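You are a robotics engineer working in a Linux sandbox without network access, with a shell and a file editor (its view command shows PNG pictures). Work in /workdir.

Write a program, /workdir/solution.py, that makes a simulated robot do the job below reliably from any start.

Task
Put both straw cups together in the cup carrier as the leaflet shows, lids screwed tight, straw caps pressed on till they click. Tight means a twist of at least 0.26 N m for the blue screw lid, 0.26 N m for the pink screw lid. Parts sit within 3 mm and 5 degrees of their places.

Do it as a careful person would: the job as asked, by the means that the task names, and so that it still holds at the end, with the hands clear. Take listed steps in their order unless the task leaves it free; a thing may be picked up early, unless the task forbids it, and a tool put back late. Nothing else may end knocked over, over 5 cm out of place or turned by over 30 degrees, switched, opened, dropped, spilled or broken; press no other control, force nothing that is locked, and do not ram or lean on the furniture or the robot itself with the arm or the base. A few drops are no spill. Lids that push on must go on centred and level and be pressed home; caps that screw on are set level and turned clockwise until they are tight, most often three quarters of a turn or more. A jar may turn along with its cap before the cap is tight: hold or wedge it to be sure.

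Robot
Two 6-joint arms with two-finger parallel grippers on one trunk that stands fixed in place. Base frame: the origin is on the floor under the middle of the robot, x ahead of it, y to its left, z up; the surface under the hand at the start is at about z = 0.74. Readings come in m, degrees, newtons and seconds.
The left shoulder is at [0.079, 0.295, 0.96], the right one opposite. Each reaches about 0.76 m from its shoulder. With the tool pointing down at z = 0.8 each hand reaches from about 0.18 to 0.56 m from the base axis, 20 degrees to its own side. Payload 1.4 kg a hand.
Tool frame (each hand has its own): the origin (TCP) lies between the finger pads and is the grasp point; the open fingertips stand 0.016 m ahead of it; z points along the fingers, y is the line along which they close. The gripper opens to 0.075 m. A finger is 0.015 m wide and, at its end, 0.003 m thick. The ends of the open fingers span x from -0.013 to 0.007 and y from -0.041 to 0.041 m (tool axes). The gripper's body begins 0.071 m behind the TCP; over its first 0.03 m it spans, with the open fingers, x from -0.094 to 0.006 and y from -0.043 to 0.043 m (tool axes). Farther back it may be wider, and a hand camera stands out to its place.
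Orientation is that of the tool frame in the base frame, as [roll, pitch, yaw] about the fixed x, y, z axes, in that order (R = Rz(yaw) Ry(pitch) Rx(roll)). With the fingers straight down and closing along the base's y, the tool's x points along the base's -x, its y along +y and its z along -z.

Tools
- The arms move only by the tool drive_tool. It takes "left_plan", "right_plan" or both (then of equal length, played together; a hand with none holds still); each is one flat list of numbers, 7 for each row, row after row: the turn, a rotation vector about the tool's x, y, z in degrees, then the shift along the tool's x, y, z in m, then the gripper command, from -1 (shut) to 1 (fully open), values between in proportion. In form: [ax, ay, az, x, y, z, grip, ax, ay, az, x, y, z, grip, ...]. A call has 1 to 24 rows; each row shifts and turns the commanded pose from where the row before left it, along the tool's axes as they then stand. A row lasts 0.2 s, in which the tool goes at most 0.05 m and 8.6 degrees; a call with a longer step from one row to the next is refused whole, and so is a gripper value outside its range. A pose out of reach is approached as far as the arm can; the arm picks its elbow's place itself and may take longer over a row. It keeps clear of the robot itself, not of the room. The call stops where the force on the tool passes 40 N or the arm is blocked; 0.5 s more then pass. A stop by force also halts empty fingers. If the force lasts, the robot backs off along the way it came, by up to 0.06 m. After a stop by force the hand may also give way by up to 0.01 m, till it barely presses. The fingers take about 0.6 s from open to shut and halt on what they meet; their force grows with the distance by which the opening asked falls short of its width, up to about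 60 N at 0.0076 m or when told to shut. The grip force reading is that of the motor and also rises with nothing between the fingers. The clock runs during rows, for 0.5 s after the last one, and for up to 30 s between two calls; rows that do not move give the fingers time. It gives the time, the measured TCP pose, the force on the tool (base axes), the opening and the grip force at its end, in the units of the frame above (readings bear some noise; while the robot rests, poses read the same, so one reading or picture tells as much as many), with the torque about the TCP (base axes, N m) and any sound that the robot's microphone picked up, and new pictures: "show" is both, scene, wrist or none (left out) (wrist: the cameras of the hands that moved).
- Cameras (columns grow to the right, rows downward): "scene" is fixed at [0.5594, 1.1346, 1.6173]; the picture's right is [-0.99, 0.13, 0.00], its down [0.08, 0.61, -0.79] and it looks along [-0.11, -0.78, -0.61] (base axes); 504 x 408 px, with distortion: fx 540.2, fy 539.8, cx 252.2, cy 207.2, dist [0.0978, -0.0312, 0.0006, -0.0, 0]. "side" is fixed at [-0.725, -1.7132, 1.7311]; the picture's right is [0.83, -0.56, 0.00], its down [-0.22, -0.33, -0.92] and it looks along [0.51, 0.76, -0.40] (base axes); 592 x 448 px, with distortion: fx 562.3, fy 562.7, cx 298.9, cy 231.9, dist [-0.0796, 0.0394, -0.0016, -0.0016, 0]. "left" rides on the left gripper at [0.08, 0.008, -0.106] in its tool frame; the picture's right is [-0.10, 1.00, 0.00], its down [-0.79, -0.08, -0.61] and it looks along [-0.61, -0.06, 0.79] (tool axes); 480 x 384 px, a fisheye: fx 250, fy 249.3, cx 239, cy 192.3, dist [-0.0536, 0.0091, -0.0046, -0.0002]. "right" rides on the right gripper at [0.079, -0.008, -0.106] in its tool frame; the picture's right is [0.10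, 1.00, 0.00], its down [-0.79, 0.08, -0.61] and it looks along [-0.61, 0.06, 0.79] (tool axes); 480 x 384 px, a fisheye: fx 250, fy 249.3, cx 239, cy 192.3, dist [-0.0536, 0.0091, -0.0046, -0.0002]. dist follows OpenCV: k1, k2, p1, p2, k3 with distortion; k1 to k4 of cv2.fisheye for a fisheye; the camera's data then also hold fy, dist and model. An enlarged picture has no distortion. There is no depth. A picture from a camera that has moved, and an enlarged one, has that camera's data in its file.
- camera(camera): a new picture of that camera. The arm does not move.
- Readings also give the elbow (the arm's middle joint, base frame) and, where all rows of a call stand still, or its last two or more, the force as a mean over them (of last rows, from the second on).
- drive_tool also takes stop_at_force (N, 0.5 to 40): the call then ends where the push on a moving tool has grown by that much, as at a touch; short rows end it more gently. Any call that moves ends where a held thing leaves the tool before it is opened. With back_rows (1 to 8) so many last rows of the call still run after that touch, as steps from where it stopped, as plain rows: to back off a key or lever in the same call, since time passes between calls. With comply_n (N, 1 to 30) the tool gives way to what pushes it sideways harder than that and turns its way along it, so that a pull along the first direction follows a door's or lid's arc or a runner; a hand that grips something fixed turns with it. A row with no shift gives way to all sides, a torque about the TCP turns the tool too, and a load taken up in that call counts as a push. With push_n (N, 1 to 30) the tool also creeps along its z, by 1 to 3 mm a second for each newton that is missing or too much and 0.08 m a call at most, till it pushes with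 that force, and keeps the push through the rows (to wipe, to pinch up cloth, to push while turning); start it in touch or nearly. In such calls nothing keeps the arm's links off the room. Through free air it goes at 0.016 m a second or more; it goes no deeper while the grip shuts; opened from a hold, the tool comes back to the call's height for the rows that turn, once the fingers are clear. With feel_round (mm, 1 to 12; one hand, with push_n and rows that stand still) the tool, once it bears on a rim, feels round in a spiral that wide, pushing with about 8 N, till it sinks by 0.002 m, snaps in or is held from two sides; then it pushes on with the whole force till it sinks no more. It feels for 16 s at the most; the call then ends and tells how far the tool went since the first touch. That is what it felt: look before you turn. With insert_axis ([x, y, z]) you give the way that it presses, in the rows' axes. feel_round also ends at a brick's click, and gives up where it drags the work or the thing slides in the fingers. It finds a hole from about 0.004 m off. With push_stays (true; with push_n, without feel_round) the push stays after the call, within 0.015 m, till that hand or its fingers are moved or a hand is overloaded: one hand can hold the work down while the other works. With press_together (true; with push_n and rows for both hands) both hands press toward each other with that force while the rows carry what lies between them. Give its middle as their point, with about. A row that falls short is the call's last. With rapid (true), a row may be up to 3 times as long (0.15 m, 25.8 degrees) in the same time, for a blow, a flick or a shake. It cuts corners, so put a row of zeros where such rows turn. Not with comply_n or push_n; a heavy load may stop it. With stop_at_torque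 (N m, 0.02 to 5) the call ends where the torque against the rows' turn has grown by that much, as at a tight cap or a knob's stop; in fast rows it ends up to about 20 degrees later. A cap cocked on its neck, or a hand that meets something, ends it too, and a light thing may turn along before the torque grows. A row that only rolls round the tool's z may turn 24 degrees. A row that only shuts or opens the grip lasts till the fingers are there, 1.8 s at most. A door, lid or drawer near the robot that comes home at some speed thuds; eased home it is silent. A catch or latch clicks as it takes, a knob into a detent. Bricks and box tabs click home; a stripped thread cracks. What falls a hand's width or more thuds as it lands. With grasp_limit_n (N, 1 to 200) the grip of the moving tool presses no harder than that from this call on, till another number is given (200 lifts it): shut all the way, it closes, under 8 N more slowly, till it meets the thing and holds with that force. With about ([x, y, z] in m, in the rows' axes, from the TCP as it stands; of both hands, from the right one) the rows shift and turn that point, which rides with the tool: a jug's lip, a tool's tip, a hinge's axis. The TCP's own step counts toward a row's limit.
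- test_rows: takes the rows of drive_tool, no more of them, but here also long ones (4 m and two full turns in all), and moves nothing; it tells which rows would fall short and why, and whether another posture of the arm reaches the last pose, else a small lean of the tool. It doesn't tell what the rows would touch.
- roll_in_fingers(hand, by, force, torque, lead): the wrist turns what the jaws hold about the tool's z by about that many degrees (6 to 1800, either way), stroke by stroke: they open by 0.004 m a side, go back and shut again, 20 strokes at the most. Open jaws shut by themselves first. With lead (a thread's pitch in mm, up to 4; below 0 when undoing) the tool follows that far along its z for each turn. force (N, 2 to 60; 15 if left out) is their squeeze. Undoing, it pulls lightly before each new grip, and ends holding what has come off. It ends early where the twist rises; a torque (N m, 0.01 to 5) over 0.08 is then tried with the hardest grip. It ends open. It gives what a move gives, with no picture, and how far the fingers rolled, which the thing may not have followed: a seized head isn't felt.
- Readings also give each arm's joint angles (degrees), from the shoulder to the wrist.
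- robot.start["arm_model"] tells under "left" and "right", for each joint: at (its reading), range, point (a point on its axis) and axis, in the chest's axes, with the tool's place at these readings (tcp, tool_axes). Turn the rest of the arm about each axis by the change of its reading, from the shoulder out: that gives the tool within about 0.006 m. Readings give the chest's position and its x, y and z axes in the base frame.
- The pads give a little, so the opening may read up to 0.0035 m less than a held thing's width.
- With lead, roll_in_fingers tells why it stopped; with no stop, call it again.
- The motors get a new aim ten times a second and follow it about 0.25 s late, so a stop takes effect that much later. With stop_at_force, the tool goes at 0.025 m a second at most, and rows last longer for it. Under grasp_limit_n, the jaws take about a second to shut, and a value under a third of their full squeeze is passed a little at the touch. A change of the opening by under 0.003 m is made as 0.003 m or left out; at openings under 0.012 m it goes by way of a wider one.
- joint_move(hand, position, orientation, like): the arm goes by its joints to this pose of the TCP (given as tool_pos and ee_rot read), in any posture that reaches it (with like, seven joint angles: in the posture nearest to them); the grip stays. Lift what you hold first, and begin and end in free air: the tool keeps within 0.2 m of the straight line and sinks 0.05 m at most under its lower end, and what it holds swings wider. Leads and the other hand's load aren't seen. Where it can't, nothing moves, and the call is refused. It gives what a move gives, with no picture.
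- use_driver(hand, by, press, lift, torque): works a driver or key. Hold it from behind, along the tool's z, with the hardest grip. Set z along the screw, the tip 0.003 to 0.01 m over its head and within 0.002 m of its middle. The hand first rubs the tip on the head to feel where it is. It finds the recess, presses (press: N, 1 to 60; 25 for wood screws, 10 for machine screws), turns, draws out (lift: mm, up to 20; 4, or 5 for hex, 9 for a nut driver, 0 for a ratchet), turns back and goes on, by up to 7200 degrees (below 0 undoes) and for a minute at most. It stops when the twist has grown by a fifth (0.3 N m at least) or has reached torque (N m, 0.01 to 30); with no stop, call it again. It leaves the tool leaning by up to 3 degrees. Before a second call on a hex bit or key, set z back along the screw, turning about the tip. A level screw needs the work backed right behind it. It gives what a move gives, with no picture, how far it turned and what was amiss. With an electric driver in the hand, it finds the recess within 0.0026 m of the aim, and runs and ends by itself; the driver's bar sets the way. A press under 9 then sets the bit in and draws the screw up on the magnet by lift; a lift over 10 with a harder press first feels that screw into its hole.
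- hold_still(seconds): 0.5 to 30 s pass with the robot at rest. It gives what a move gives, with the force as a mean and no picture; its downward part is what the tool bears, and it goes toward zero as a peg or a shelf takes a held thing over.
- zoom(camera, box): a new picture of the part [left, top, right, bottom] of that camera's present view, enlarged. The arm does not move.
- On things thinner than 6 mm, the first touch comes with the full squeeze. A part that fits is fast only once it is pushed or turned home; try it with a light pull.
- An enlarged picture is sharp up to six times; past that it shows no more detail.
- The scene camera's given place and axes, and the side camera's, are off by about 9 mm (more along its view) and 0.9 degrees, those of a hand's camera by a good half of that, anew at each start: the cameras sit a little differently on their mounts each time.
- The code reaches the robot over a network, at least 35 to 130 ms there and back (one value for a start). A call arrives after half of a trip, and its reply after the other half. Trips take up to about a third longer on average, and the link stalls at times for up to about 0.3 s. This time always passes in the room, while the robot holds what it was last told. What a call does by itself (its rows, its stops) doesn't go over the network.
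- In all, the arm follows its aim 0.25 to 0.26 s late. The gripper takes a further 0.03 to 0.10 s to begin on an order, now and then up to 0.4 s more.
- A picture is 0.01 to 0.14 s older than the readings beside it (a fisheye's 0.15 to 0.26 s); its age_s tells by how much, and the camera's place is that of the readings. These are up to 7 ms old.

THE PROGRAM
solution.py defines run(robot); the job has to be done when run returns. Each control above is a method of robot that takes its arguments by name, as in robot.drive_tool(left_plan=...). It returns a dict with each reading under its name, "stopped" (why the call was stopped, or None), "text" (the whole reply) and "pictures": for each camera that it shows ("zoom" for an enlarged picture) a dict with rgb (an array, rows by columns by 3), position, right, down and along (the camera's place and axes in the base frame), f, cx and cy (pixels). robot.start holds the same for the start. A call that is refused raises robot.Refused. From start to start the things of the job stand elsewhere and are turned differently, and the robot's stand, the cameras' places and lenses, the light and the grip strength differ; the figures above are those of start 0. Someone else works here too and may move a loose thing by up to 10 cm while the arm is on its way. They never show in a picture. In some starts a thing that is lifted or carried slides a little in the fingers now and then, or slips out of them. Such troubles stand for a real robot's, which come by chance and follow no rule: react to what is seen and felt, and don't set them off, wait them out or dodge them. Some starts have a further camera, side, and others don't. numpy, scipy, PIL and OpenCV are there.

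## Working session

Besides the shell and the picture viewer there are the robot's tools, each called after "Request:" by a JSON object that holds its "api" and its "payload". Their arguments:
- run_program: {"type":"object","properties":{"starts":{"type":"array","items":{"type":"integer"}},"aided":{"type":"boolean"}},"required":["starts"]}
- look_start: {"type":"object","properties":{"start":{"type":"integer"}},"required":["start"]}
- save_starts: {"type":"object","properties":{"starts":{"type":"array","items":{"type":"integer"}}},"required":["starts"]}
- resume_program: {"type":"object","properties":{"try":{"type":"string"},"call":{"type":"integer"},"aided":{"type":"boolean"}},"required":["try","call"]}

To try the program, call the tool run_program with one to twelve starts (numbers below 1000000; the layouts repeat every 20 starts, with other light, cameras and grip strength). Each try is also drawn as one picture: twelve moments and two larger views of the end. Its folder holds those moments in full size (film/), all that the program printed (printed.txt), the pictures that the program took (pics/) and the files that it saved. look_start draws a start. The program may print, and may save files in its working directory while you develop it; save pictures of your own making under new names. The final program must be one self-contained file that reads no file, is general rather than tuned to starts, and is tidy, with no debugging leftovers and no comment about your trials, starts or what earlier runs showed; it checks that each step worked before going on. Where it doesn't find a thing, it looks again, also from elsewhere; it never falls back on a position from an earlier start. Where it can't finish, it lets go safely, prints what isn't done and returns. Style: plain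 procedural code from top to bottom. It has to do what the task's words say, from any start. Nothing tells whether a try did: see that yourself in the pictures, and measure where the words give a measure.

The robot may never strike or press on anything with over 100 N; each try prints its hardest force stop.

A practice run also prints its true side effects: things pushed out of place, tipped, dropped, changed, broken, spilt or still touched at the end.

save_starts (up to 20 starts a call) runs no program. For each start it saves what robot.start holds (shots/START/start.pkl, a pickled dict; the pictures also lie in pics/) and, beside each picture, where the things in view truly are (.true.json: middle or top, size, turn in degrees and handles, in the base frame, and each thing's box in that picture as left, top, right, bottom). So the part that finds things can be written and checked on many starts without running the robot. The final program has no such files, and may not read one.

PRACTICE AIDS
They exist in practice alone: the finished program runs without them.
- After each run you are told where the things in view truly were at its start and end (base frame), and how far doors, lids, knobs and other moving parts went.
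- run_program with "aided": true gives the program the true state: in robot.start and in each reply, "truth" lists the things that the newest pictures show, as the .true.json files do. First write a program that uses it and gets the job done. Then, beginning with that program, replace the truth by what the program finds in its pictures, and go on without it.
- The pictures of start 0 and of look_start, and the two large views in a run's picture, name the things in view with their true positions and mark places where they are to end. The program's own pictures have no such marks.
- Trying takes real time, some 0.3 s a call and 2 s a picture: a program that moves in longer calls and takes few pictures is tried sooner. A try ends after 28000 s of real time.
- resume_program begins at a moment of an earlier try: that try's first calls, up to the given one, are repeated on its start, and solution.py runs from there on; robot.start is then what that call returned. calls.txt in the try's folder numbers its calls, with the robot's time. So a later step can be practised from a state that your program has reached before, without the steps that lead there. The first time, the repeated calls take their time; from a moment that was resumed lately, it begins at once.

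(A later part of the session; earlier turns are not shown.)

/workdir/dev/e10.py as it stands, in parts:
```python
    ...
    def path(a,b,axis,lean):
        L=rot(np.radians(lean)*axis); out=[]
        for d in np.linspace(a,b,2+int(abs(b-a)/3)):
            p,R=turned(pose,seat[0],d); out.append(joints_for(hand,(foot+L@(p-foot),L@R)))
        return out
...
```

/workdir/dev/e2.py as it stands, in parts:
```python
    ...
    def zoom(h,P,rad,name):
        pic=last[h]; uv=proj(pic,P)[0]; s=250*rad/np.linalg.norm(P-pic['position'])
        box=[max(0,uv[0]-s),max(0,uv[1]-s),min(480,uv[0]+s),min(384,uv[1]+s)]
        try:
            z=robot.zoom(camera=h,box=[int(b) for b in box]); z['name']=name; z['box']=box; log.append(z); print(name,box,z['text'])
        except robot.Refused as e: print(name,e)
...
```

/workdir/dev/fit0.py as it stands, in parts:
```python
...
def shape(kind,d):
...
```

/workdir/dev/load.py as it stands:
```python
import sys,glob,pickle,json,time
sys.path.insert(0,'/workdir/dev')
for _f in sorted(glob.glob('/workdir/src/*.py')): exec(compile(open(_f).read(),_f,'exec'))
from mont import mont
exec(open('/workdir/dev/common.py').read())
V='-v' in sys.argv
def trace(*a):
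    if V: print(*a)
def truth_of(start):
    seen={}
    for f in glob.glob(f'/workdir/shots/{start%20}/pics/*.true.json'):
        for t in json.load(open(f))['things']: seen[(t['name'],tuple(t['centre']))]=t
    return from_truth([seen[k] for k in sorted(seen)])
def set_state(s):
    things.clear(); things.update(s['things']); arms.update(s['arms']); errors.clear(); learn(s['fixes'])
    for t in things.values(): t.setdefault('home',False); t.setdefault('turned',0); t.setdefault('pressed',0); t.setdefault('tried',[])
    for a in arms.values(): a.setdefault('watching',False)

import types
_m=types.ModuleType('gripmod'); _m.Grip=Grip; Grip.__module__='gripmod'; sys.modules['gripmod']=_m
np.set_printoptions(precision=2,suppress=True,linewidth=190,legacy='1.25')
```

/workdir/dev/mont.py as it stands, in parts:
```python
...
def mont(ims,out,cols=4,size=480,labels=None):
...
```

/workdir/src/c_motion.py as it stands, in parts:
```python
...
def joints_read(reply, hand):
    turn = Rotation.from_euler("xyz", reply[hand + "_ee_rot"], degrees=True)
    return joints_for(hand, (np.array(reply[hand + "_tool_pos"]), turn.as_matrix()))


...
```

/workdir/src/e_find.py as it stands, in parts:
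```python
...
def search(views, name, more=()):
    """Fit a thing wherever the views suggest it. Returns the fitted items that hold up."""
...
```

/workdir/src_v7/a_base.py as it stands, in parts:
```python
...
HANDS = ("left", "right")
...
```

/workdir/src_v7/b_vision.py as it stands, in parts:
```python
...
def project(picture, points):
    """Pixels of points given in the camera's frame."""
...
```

```bash
cd /workdir; export OMP_NUM_THREADS=1 OPENBLAS_NUM_THREADS=1; cat > /tmp/a.py <<'EOF'
exec(open('/workdir/dev/t29.py').read())
def pair(wide,zoom):
    h,w=zoom['rgb'].shape[:2]; W,H=300,int(300*h/w)
    v,u=np.mgrid[:H,:W]; P=np.c_[((u.ravel()+.5)*w/W-.5-zoom['cx'])/zoom['f'],((v.ravel()+.5)*h/H-.5-zoom['cy'])/zoom['f'],np.ones(W*H)]
    m=project(wide,P).reshape(H,W,2).astype(np.float32)
    a=cv2.remap(wide['rgb'],m[...,0],m[...,1],cv2.INTER_LINEAR); b=cv2.resize(zoom['rgb'],(W,H),interpolation=cv2.INTER_AREA)
    return [cv2.resize(x[:,:,::-1],(240,240)) for x in(a,b)]
t=[]
for r,n in [('029_start41',n) for n in(71,76,145,158,137,335)]+[('029_start58',241),('027_start55',427),('027_start55',493)]:
    st,vs,tr=pickle.load(open(f'/workdir/runs/{r}/view_{n:03d}.pkl','rb'))
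    t+=pair(*vs[0]['raw'][:2]); print([p['age_s'] for p in vs[0]['raw']])
mont(t,'/workdir/v/s.jpg',6,240)
EOF
python3 /tmp/a.py
```

```text
[0.172, 0.182]
[0.194, 0.171]
[0.163, 0.174]
[0.229, 0.239]
[0.17, 0.181]
[0.221, 0.242]
[0.236, 0.226]
[0.171, 0.184]
[0.219, 0.209, 0.199]
```

View /workdir/v/s.jpg

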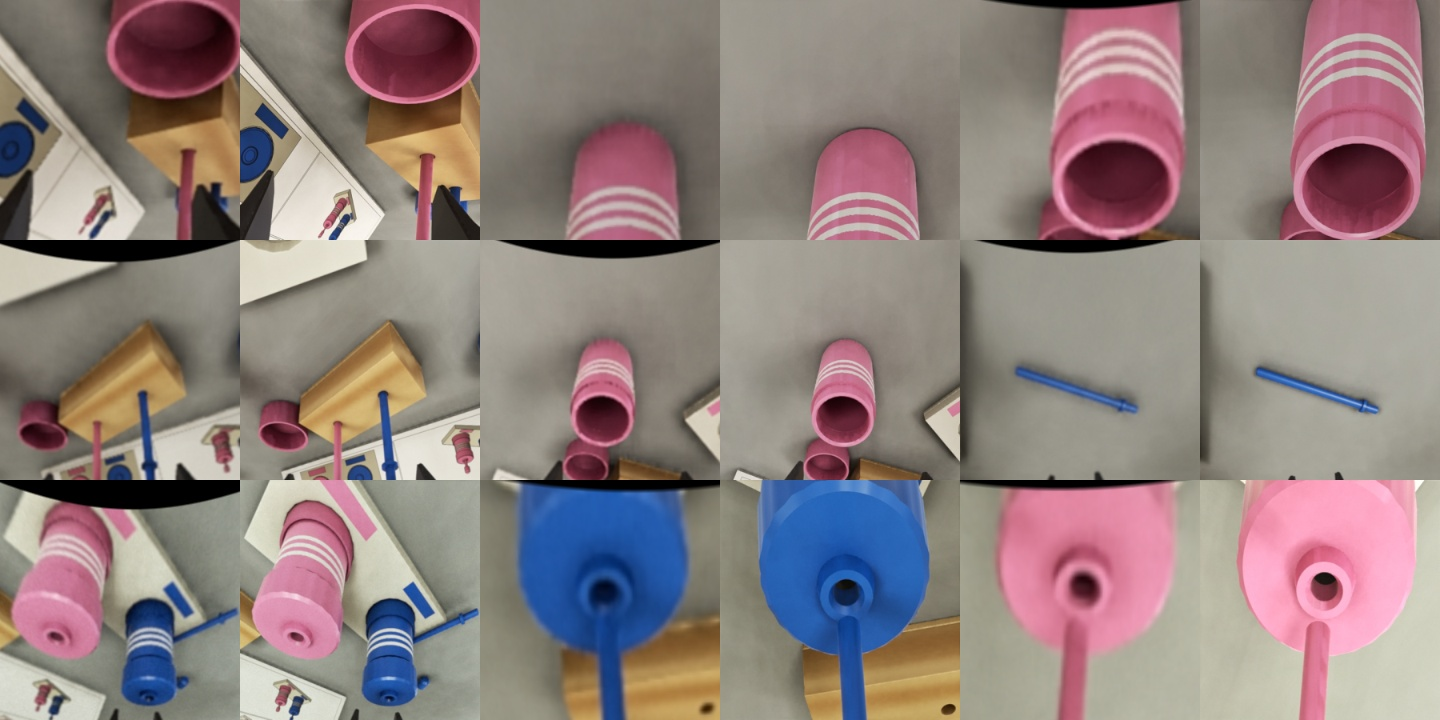

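```bash
cd /workdir; export OMP_NUM_THREADS=1 OPENBLAS_NUM_THREADS=1; ls runs | tr '\n' ' '; cat > dev/t76.py <<'EOF'
exec(open('/workdir/dev/t29.py').read())
import os
for d in sorted(glob.glob('/workdir/runs/*')):
    if not os.path.exists(d+'/log.pkl') or int(d.split('/')[-1][:3])<int(sys.argv[1]): continue
    log=pickle.load(open(d+'/log.pkl','rb')); fs=[f for f in sorted(glob.glob(d+'/pics/*.png'),key=lambda f:int(f.split('/')[-1].split('_')[0])) if f[-8:] in('left.png','ight.png') and not f.split('/')[-1].startswith('000')]
    cams=[i for i,l in enumerate(log) if l[1]=='camera']
    if len(fs)!=len(cams): print(d,'mismatch',len(fs),len(cams)); continue
    k=0
    for j,(i,f) in enumerate(zip(cams[:-1],fs)):
        if cams[j+1]==i+2 and log[i+1][1]=='drive_tool' and fs[j+1][-8:]==f[-8:] and log[i+1][2]['time_s']-[l for l in log[:i] if l[1]=='drive_tool'][-1][2]['time_s']<1.6:
            h='left' if 'left' in f else 'right'
            if abs(log[i][3][h]-log[i+2][3][h]).max()>1e-6: continue
            a,b=(cv2.imread(x,0)[:170,60:420].astype(np.float32) for x in(f,fs[j+1])); s,_=cv2.phaseCorrelate(a,b,cv2.createHanningWindow(a.shape[::-1],cv2.CV_32F))
            dr=[l for l in log[:i] if l[1]=='drive_tool']; q0,q1,q2=(joints_read(r[2],h) for r in(dr[-2],dr[-1],log[i+1]))
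            print(d[-11:],log[i][0],h[0],'shift',np.round(s,1),'from',q0.round(),'to',q1.round(),'then',(q2-q1).round(1),'T %.1f'%(dr[-1][2]['time_s']-dr[-2][2]['time_s'])); k+=1
    print(d[-11:],k,'of',len(cams))
EOF
python3 dev/t76.py 22 | cut -c1-200 | tail -70
```

```text
002_start5 003_start5 004_start5 005_start0 005_start1 005_start2 006_start5 007_start5 008_start5 009_start5 010_start5 011_start5 012_start5 013_start5 014_start3 014_start4 015_start20 015_start21 016_start22 016_start23 016_start24 016_start25 016_start26 016_start27 016_start28 016_start29 016_start30 016_start31 017_start32 017_start33 017_start34 017_start35 017_start36 017_start37 017_start38 017_start39 018_start40 018_start45 019_start40 019_start45 020_start45 021_start42 021_start53 022_start53 023_start63 023_start67 024_start51 024_start52 025_start54 025_start65 026_start46 026_start57 027_start55 027_start66 028_start49 028_start70 029_start41 029_start58 022_start53 0 of 106
023_start63 572 l shift [0.2 0.3] from [-15.  16. 100.  12.   1.  -0.] to [-15.  15. 104.   6.   0.  -1.] then [ 0.1 -0.2  0.3 -0.1 -0.  -0. ] T 2.1
023_start63 754 r shift [-0.   0.2] from [ 48.  62.  85. -68. -17.   3.] to [ 48.  63.  85. -68. -17.   3.] then [-0.  -0.   0.  -0.   0.1 -0. ] T 1.8
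023_start63 756 r shift [0.  0.2] from [ 48.  63.  85. -68. -17.   3.] to [ 48.  63.  85. -68. -17.   3.] then [ 0.  0.  0. -0. -0.  0.] T 0.9
023_start63 3 of 209
023_start67 0 of 160
024_start51 0 of 197
024_start52 0 of 190
025_start54 0 of 203
025_start65 0 of 226
026_start46 0 of 179
026_start57 0 of 186
027_start55 0 of 189
027_start66 0 of 193
028_start49 0 of 318Traceback (most recent call last):
  File "/workdir/dev/t76.py", line 14, in <module>
    dr=[l for l in log[:i] if l[1]=='drive_tool']; q0,q1,q2=(joints_read(r[2],h) for r in(dr[-2],dr[-1],log[i+1]))
                                                                                          ~~^^^^
IndexError: list index out of range
```

```bash
cd /workdir; export OMP_NUM_THREADS=1 OPENBLAS_NUM_THREADS=1; sed -i "s/if cams\[j+1\]==i+2 and/if i>3 and cams[j+1]==i+2 and/" dev/t76.py; python3 dev/t76.py 28 | cut -c1-200 | tail -40; for r in runs/02[3-9]*; do echo $r $(grep -E "  look " $r/printed.txt | python3 -c "
import sys,re
o=[]
for l in sys.stdin:
    m=re.search(r'^\[(\d+).*innov \[([^\]]*)\]',l); v=[float(x) for x in m[2].split()]
    if max(map(abs,v[3:]))>7 or max(map(abs,v[:3]))>1.8: o.append((int(m[1]),v))
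print(len(o),o[:5])"); done | cut -c1-330
```

```text
028_start70 900 r shift [-0. -0.] from [-40.  -5.  98.  70.  -0.   3.] to [21. 47. 56. 45. -0.  2.] then [0. 0. 0. 0. 0. 0.] T 3.8
028_start70 902 r shift [-0.  -0.1] from [21. 47. 56. 45. -0.  2.] to [21. 47. 56. 45. -0.  2.] then [ 0.   0.  -0.1  0.  -0.  -0. ] T 0.8
028_start70 922 r shift [-0.  -0.1] from [-40.  -5.  99.  70.  -1.   4.] to [ 9. 24. 88. 37. -0.  1.] then [ 0.  0. -0.  0. -0. -0.] T 3.0
028_start70 924 r shift [-0.  -0.1] from [ 9. 24. 88. 37. -0.  1.] to [ 9. 24. 88. 37. -0.  1.] then [-0.  0. -0.  0.  0.  0.] T 0.8
028_start70 938 r shift [-0.1  0. ] from [-39.  -5. 100.  68.  -0.   2.] to [ 16.  -2. 113.  69.   1. -15.] then [0. 0. 0. 0. 0. 0.] T 2.6
028_start70 940 r shift [-0.   0.1] from [ 16.  -2. 113.  69.   1. -15.] to [ 16.  -2. 113.  69.   1. -15.] then [ 0. -0.  0. -0.  0. -0.] T 0.8
028_start70 957 r shift [0.1 0. ] from [-40.  -6. 100.  69.   0.   3.] to [-24.  18.  90.  57.  -0.   1.] then [0. 0. 0. 0. 0. 0.] T 2.0
028_start70 959 r shift [-0. -0.] from [-24.  18.  90.  57.  -0.   1.] to [-24.  18.  90.  57.  -0.   1.] then [ 0.  0. -0.  0. -0. -0.] T 0.8
028_start70 965 r shift [-0.1 -0.1] from [-24.  18.  90.  57.  -0.   1.] to [-17.  30.  80.  39.  -0.   2.] then [ 0.  0. -0.  0. -0. -0.] T 3.3
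028_start70 967 r shift [-0. -0.] from [-17.  30.  80.  39.  -0.   2.] to [-17.  30.  80.  39.  -0.   2.] then [ 0. -0. -0.  0.  0.  0.] T 0.8
028_start70 973 r shift [-0. -0.] from [-17.  30.  80.  39.  -0.   2.] to [-43.  12.  97.  70.   0.   1.] then [ 0.   0.1 -0.1  0.1 -0.  -0. ] T 4.0
028_start70 975 r shift [-0.   0.1] from [-43.  12.  97.  70.   0.   1.] to [-43.  12.  97.  70.   0.   1.] then [-0. -0.  0. -0.  0.  0.] T 0.8
028_start70 994 r shift [-0.1 -0. ] from [-39.  -5.  99.  69.  -0.   3.] to [38. 45. 59. 59.  1.  1.] then [0. 0. 0. 0. 0. 0.] T 4.0
028_start70 996 r shift [-0. -0.] from [38. 45. 59. 59.  1.  1.] to [38. 45. 59. 59.  1.  1.] then [ 0.  0. -0.  0. -0. -0.] T 0.8
028_start70 1016 r shift [-0. -0.] from [-39.  -5.  98.  70.  -1.   3.] to [28. 31. 89. 16.  0.  1.] then [0. 0. 0. 0. 0. 0.] T 3.8
028_start70 1018 r shift [-0.1 -0.1] from [28. 31. 89. 16.  0.  1.] to [28. 31. 89. 16.  0.  1.] then [ 0.  0. -0.  0. -0. -0.] T 0.8
028_start70 1024 r shift [-0.  0.] from [28. 31. 89. 16.  0.  1.] to [  9.  -7. 124.  32.  -2.   0.] then [-0.  -0.   0.   0.  -0.1 -0.1] T 6.3
028_start70 1026 r shift [0.1 0.1] from [  9.  -7. 124.  32.  -2.   0.] to [  9.  -7. 124.  32.  -2.   0.] then [ 0.   0.1 -0.1  0.1 -0.  -0. ] T 0.8
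028_start70 1046 r shift [-0.  -0.1] from [-40.  -4.  99.  69.  -1.   3.] to [ 6. 32. 76. 41. -1.  2.] then [ 0.  0.  0. -0.  0.  0.] T 3.2
028_start70 1048 r shift [-0.  -0.1] from [ 6. 32. 76. 41. -1.  2.] to [ 6. 32. 76. 41. -1.  2.] then [ 0.   0.  -0.1  0.  -0.  -0. ] T 0.8
028_start70 1059 r shift [-0.1 -0.1] from [-40.  -6. 100.  69.  -0.   3.] to [-25.  29.  75.  60.  -0.   1.] then [0. 0. 0. 0. 0. 0.] T 2.2
028_start70 1061 r shift [-0.1 -0. ] from [-25.  29.  75.  60.  -0.   1.] to [-25.  29.  75.  60.  -0.   1.] then [0. 0. 0. 0. 0. 0.] T 0.8
028_start70 1072 r shift [0.1 0.2] from [-40.  -6. 100.  70.  -0.   4.] to [-39.  -4. 115.  54.  -1.   0.] then [ 0.  -0.   0.  -0.   0.   0.1] T 1.6
028_start70 1074 r shift [0.1 0. ] from [-39.  -4. 115.  54.  -1.   0.] to [-39.  -4. 115.  54.  -1.   0.] then [0. 0. 0. 0. 0. 0.] T 0.8
028_start70 1080 r shift [-0. -0.] from [-39.  -4. 115.  54.  -1.   0.] to [-17.  24. 101.  12.  -1.   2.] then [ 0. -0.  0. -0. -0. -0.] T 3.9
028_start70 1082 r shift [-0. -0.] from [-17.  24. 101.  12.  -1.   2.] to [-17.  24. 101.  12.  -1.   2.] then [ 0.  0. -0.  0. -0. -0.] T 0.8
028_start70 1104 r shift [-0.  -0.1] from [-40.  -5.  99.  70.   0.   3.] to [16. 34. 82. 21. -0.  2.] then [-0.  0. -0.  0.  0.  0.] T 3.6
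028_start70 1106 r shift [ 0.  -0.1] from [16. 34. 82. 21. -0.  2.] to [16. 34. 82. 21. -0.  2.] then [ 0.  0. -0.  0. -0. -0.] T 0.8
028_start70 1120 r shift [-0.1  0.1] from [-41.  -7. 101.  69.   0.   4.] to [  1.   3. 115.  34.  15.  27.] then [ 0. -0.  0. -0. -0. -0.] T 3.2
028_start70 1122 r shift [-0.   0.1] from [  1.   3. 115.  34.  15.  27.] to [  1.   3. 115.  34.  15.  27.] then [ 0.   0.1 -0.1  0.1 -0.1 -0. ] T 0.8
028_start70 1128 r shift [-0.1 -0. ] from [  1.   3. 115.  34.  14.  27.] to [29. 40. 75. 22. -1.  2.] then [ 0.   0.  -0.1  0.  -0.  -0. ] T 3.5
028_start70 1130 r shift [-0.1 -0.1] from [29. 40. 75. 22. -1.  2.] to [29. 40. 75. 22. -1.  2.] then [0. 0. 0. 0. 0. 0.] T 0.9
028_start70 1136 r shift [ 0.1 -0.1] from [29. 40. 75. 22. -1.  2.] to [26. 43. 65. 31. 17. 22.] then [-0.  0. -0.  0.  0.  0.] T 5.6
028_start70 1138 r shift [ 0.  -0.1] from [26. 43. 65. 31. 17. 22.] to [26. 43. 65. 31. 17. 22.] then [-0.  -0.1  0.2 -0.2  0.1 -0. ] T 0.8
028_start70 1144 r shift [-0.   0.1] from [26. 43. 65. 31. 17. 22.] to [16. 12. 97. 70.  1.  1.] then [ 0. -0.  0. -0. -0. -0.] T 6.3
028_start70 1146 r shift [0.  0.1] from [16. 12. 97. 70.  1.  1.] to [16. 12. 97. 70.  1.  1.] then [-0. -0.  0. -0.  0.  0.] T 0.8
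028_start70 147 of 375
029_start41 62 r shift [  4.  -37.9] from [13. 64. 36. 57.  8. 17.] to [15. 39. 72. 44. -0.  2.] then [-0.  -0.1 -0.1 -0.   0.1  0.1] T 1.9
029_start41 1 of 249
029_start58 0 of 95
runs/023_start63 0 []
runs/023_start67 0 []
runs/024_start51 0 []
runs/024_start52 0 []
runs/025_start54 0 []
runs/025_start65 0 []
runs/026_start46 0 []
runs/026_start57 0 []
runs/027_start55 0 []
runs/027_start66 0 []
runs/028_start49 0 []
runs/028_start70 0 []
runs/029_start41 5 [(71, [2.3, -2.2, -1.7, 11.4, -0.1, 15.6]), (104, [-0.7, 1.6, 0.4, -7.7, -2.4, -11.2]), (121, [-2.7, -4.7, 4.0, 5.0, 4.5, 15.4]), (126, [0.1, 1.1, -0.3, -2.8, -2.0, -7.4]), (210, [-0.2, -1.0, 0.4, 7.4, 0.2, -0.8])]
runs/029_start58 0 []
```

```bash
cd /workdir; cp solution.py /tmp/solution_e16.py; cat > solution.py <<'EOF'
def run(robot):
    for i in range(8):
        for cam in ("right", "scene") if i % 2 == 0 else ("right",):
            r = robot.camera(camera=cam)
            p = r["pictures"][cam]
            print(i, cam, r.get("time_s"), p["age_s"], p["position"])
    r = robot.hold_still(seconds=0.5)
    print(r["text"])
    for cam in ("right", "scene"):
        robot.camera(camera=cam)
EOF
```

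```text
(no output)
```

Request:
{"api": "resume_program", "payload": {"try": "029_start41", "call": 74, "aided": true}}

```text
start 41: the program ran to its end; ended at 116 s after 15 calls; force stops 0; side effects: none; picture: runs/030_start41/film.png
truly, at the start (base frame, m): cup carrier middle [0.406, 0.04, 0.748], turned -17.0 degrees; blue bumper middle [0.489, 0.303, 0.756], turned 67.0 degrees; blue cup middle [0.38, 0.373, 0.787], turned 87.0 degrees; fruit basket middle [0.535, 0.192, 0.779], turned 84.0 degrees; blue straw middle [0.599, 0.028, 0.81], turned 9.0 degrees; pink bumper middle [0.607, -0.158, 0.756], turned -136.0 degrees; pink cup middle [0.486, -0.137, 0.787], turned 23.0 degrees; fruit basket middle [0.606, -0.324, 0.779], turned 139.0 degrees; pink straw middle [0.608, -0.032, 0.81], turned 9.0 degrees; blue screw lid middle [0.631, 0.143, 0.755], turned -156.0 degrees; blue straw cap middle [0.531, 0.44, 0.749], turned 55.0 degrees; pink screw lid middle [0.294, -0.274, 0.755], turned -70.0 degrees; pink straw cap middle [0.446, -0.283, 0.749], turned 45.0 degrees; straw stand middle [0.603, -0.002, 0.76], turned -81.0 degrees
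truly, at the end (base frame, m): cup carrier middle [0.406, 0.04, 0.748], turned -17.0 degrees; blue bumper middle [0.356, 0.058, 0.761], turned 37.0 degrees; blue cup middle [0.38, 0.373, 0.787], turned 87.0 degrees; fruit basket middle [0.535, 0.192, 0.779], turned 84.0 degrees; blue straw middle [0.599, 0.028, 0.81], turned 9.0 degrees; pink bumper middle [0.6, -0.108, 0.756], turned -135.0 degrees; pink cup middle [0.486, -0.137, 0.787], turned 23.0 degrees; fruit basket middle [0.606, -0.324, 0.779], turned 139.0 degrees; pink straw middle [0.608, -0.032, 0.81], turned 9.0 degrees; blue screw lid middle [0.631, 0.143, 0.755], turned -156.0 degrees; blue straw cap middle [0.531, 0.44, 0.749], turned 55.0 degrees; pink screw lid middle [0.294, -0.274, 0.755], turned -70.0 degrees; pink straw cap middle [0.446, -0.283, 0.749], turned 45.0 degrees; straw stand middle [0.603, -0.002, 0.76], turned -81.0 degrees; leaflet middle [0.802, -0.013, 0.873], turned -94.0 degrees
0 right None 0.194 [ 0.4325 -0.172   0.9683]
0 scene None 0.051 [0.7237 0.5523 1.6415]
1 right None 0.182 [ 0.4322 -0.1722  0.9659]
2 right None 0.182 [ 0.4321 -0.1722  0.9652]
2 scene None 0.029 [0.7237 0.5523 1.6415]
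3 right None 0.17 [ 0.432  -0.1721  0.963 ]
4 right None 0.18 [ 0.4321 -0.1721  0.9634]
4 scene None 0.027 [0.7237 0.5523 1.6415]
5 right None 0.191 [ 0.4304 -0.1726  0.9638]
6 right None 0.192 [ 0.4302 -0.1727  0.9639]
6 scene None 0.028 [0.7237 0.5523 1.6415]
7 right None 0.169 [ 0.4301 -0.1727  0.9639]
time_s: 115.7
left_tool_pos: [0.2616, 0.4608, 1.0227]
left_ee_rot: [-179.0, 17.6, -139.9]
left_ft_force: [1.5, 0.1, 0.7]
left_mean force: [1.29, 0.19, 0.08]
left_torque: [0.06, -0.01, 0.05]
left_finger_gap: 0.0733
left_finger_force: 0.1
left_joint angles: [-39.2, -8.9, 0.0, 102.6, 68.7, 89.2, 0.9]
left_elbow: [0.044, 0.2872, 1.2209]
right_tool_pos: [0.5359, -0.123, 0.9046]
right_ee_rot: [-178.4, 26.5, -157.0]
right_ft_force: [-9.5, -4.6, -2.8]
right_mean force: [-8.99, -4.27, -2.24]
right_torque: [0.04, -0.03, 0.03]
right_finger_gap: 0.0749
right_finger_force: 0.0
right_joint angles: [20.8, 39.8, 0.0, 69.5, 44.3, 90.6, -2.0]
right_elbow: [0.237, -0.2329, 1.1631]
chest position: [-0.0001, -0.0002, 0.96]
chest axes: [[1.0, 0.0, 0.0], [0.0, 1.0, 0.0], [0.0, 0.0, 1.0]]
```

```bash
cd /workdir; export OMP_NUM_THREADS=1 OPENBLAS_NUM_THREADS=1; ls runs/030_start41/pics | grep png | tr '\n' ' '; tail -16 runs/030_start41/calls.txt | tr '\n' ';'; cat > /tmp/a.py <<'EOF'
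exec(open('/workdir/dev/t29.py').read())
fs=sorted(glob.glob('/workdir/runs/030_start41/pics/*.png'))[-14:]
t=[]
for f in [f for f in fs if 'right' in f]+[f for f in fs if 'scene' in f]:
    im=cv2.imread(f); cv2.putText(im,f.split('/')[-1],(60,20),0,0.6,(0,255,255),2); t.append(im)
mont(t,'/workdir/v/s.jpg',4,400)
EOF
python3 /tmp/a.py
```

```text
090_right.png 091_scene.png 092_right.png 093_right.png 094_scene.png 095_right.png 096_right.png 097_scene.png 098_right.png 099_right.png 100_scene.png 101_right.png 103_right.png 104_scene.png 74 113.3 s drive_tool;75 113.4 s camera;76 113.5 s camera;77 113.6 s camera;78 113.7 s camera;79 113.8 s camera;80 113.9 s camera;81 114.0 s camera;82 114.1 s camera;83 114.2 s camera;84 114.3 s camera;85 114.4 s camera;86 114.5 s camera;87 115.7 s hold_still;88 115.8 s camera;89 115.9 s camera;
```

View /workdir/v/s.jpg

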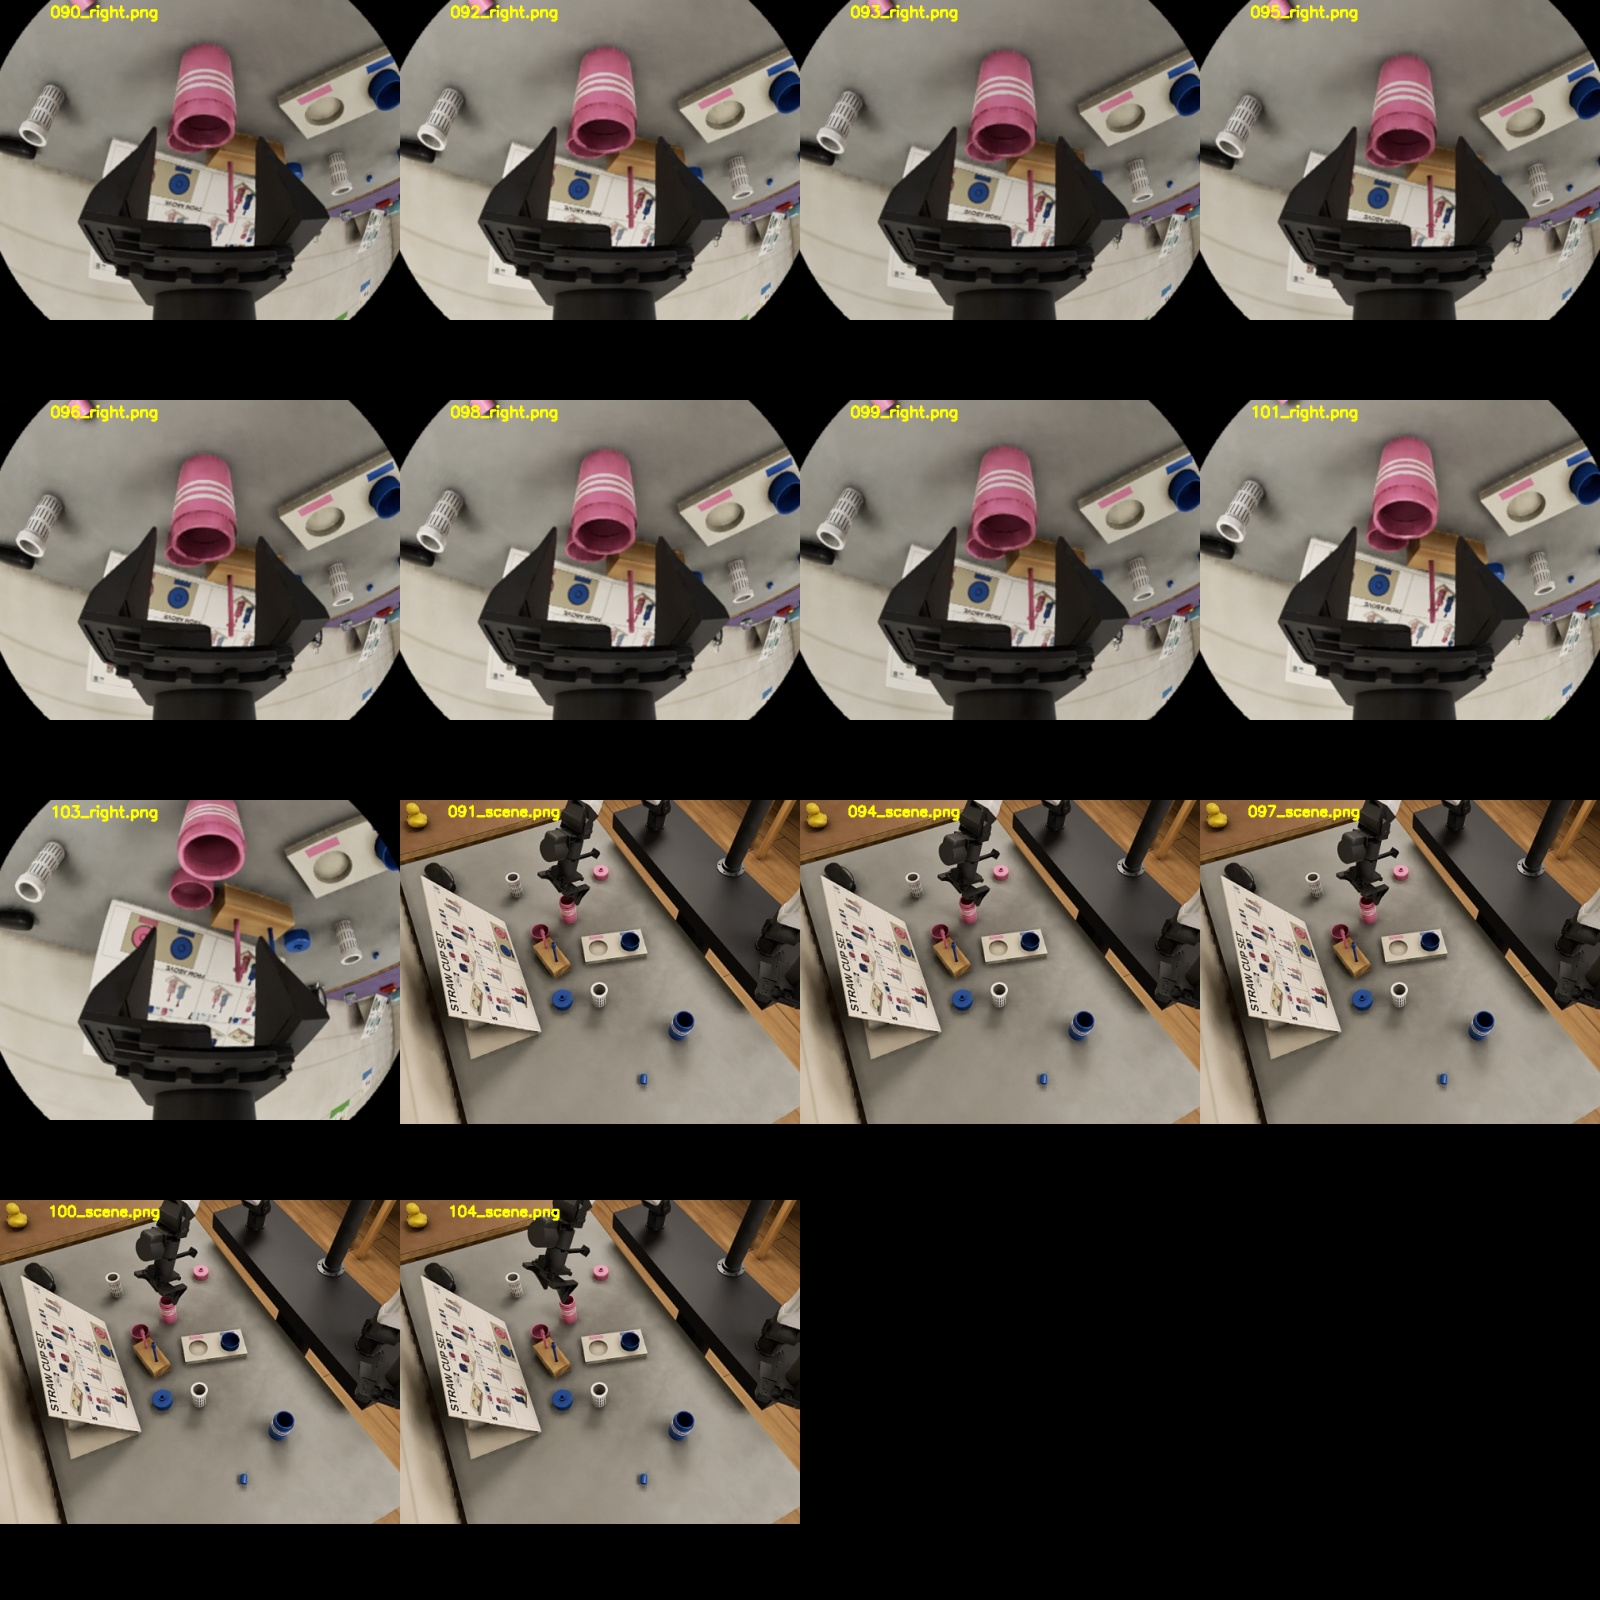

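```bash
cd /workdir; export OMP_NUM_THREADS=1 OPENBLAS_NUM_THREADS=1; cat > dev/t77.py <<'EOF'
exec(open('/workdir/dev/t29.py').read())
import os
for d in sorted(glob.glob('/workdir/runs/*')):
    if not os.path.exists(d+'/log.pkl') or int(d.split('/')[-1][:3])<int(sys.argv[1]): continue
    log=pickle.load(open(d+'/log.pkl','rb')); looks={}
    for l in open(d+'/printed.txt'):
        m=re.search(r'^\[(\d+).*look (.) innov \[([^\]]*)\](.*)',l)
        if m: looks[int(m[1]),m[2]]=np.array([float(x) for x in m[3].split()])
    out=[]
    for h in HANDS:
        last=-9
        for n,name,r,aim in log:
            if name!='drive_tool': continue
            e=r[h+'_joint angles'][3]
            if e<float(sys.argv[2]):
                nx=[k for k in looks if k[1]==h[0] and n<k[0]<=n+4]
                if nx and nx[0][0]!=last: last=nx[0][0]; out.append(f"{n}{h[0]} e{e:.0f} ({abs(looks[nx[0]][:3]).max():.1f},{abs(looks[nx[0]][3:]).max():.0f})")
    print(d[-11:],'min',[min(r[h+'_joint angles'][3] for n,name,r,aim in log if name=='drive_tool') for h in HANDS],'; '.join(out)[:400])
EOF
python3 dev/t77.py 18 46
```

```text
018_start40 min [52.5, 53.4] 
018_start45 min [52.4, 53.4] 
019_start40 min [35.3, 49.7] 28l e40 (0.3,4); 32l e40 (0.0,0); 37l e38 (0.5,1); 40l e40 (0.0,0); 43l e45 (0.1,1); 104l e43 (0.2,2); 107l e43 (0.2,1); 112l e45 (0.0,0); 115l e46 (0.0,0); 192l e46 (0.2,1); 197l e44 (0.1,0); 202l e45 (0.0,0); 222l e35 (0.6,3); 296l e44 (0.1,1); 309l e41 (0.4,3)
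019_start45 min [37.8, 47.1] 166l e42 (0.2,2); 170l e46 (0.2,2); 179l e46 (0.1,1); 182l e45 (0.1,1); 186l e38 (0.1,1); 189l e45 (0.3,2); 195l e46 (0.1,0); 204l e46 (0.0,0)
020_start45 min [12.5, 50.0] 559l e29 (0.6,3); 562l e20 (0.2,4); 576l e26 (0.2,2); 579l e29 (0.3,2); 593l e23 (0.4,6); 596l e24 (0.5,3); 610l e28 (0.4,1); 613l e26 (0.2,2); 627l e26 (0.2,1); 630l e28 (0.7,9)
021_start42 min [52.8, 53.3] 
021_start53 min [52.5, 51.2] 
022_start53 min [54.8, 43.9] 815r e44 (0.3,2); 822r e44 (0.1,1)
023_start63 min [32.9, 41.4] 251l e44 (0.2,1); 311l e43 (0.7,2); 314l e44 (0.1,0); 336l e42 (0.3,1); 410l e36 (0.3,2); 594l e46 (0.6,2); 597l e41 (0.2,2); 600l e43 (0.4,1); 605l e44 (0.0,0); 130r e45 (0.5,2); 452r e46 (0.6,1); 455r e41 (0.5,1)
023_start67 min [27.8, 52.7] 541l e31 (0.2,4); 544l e30 (0.1,0); 546l e30 (0.1,1); 551l e34 (0.3,3); 554l e38 (0.1,1); 556l e38 (0.1,2); 561l e34 (0.1,1); 564l e37 (0.1,0); 566l e37 (0.1,1); 571l e33 (0.1,1); 574l e36 (0.1,1); 577l e38 (0.1,0); 590l e33 (0.0,0); 593l e36 (0.0,0); 596l e39 (0.0,1); 601l e32 (0.1,0); 604l e38 (0.1,1); 606l e38 (0.2,1); 611l e28 (0.1,1); 614l e36 (0.1,0); 617l e37 (0.1,0); 622l e32 (0.1,1); 625l
024_start51 min [40.1, 40.1] 590l e45 (0.2,0); 596l e46 (0.2,1); 800l e40 (0.4,1); 371r e40 (0.7,2); 374r e40 (0.3,1); 696r e46 (0.1,0)
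024_start52 min [54.4, 52.9] 
025_start54 min [40.9, 36.1] 587l e42 (0.3,2); 595l e42 (0.1,4); 357r e46 (0.3,1); 689r e40 (0.1,1); 694r e40 (0.0,0); 698r e37 (0.8,2); 701r e42 (0.2,1); 708r e41 (0.2,1)
025_start65 min [47.9, 42.7] 808r e45 (0.0,0)
026_start46 min [52.7, 49.1] 
026_start57 min [53.5, 48.9] 
027_start55 min [48.9, 49.2] 
027_start66 min [52.6, 50.8] 
028_start49 min [41.3, 46.9] 940l e41 (0.2,1)
028_start70 min [46.7, 47.9] 
029_start41 min [52.8, 20.6] 69r e32 (2.3,16); 72r e32 (0.0,0); 101r e36 (1.6,11); 123r e35 (1.1,7); 138r e40 (1.2,6); 141r e40 (0.0,0)
029_start58 min [51.9, 48.1] 
```

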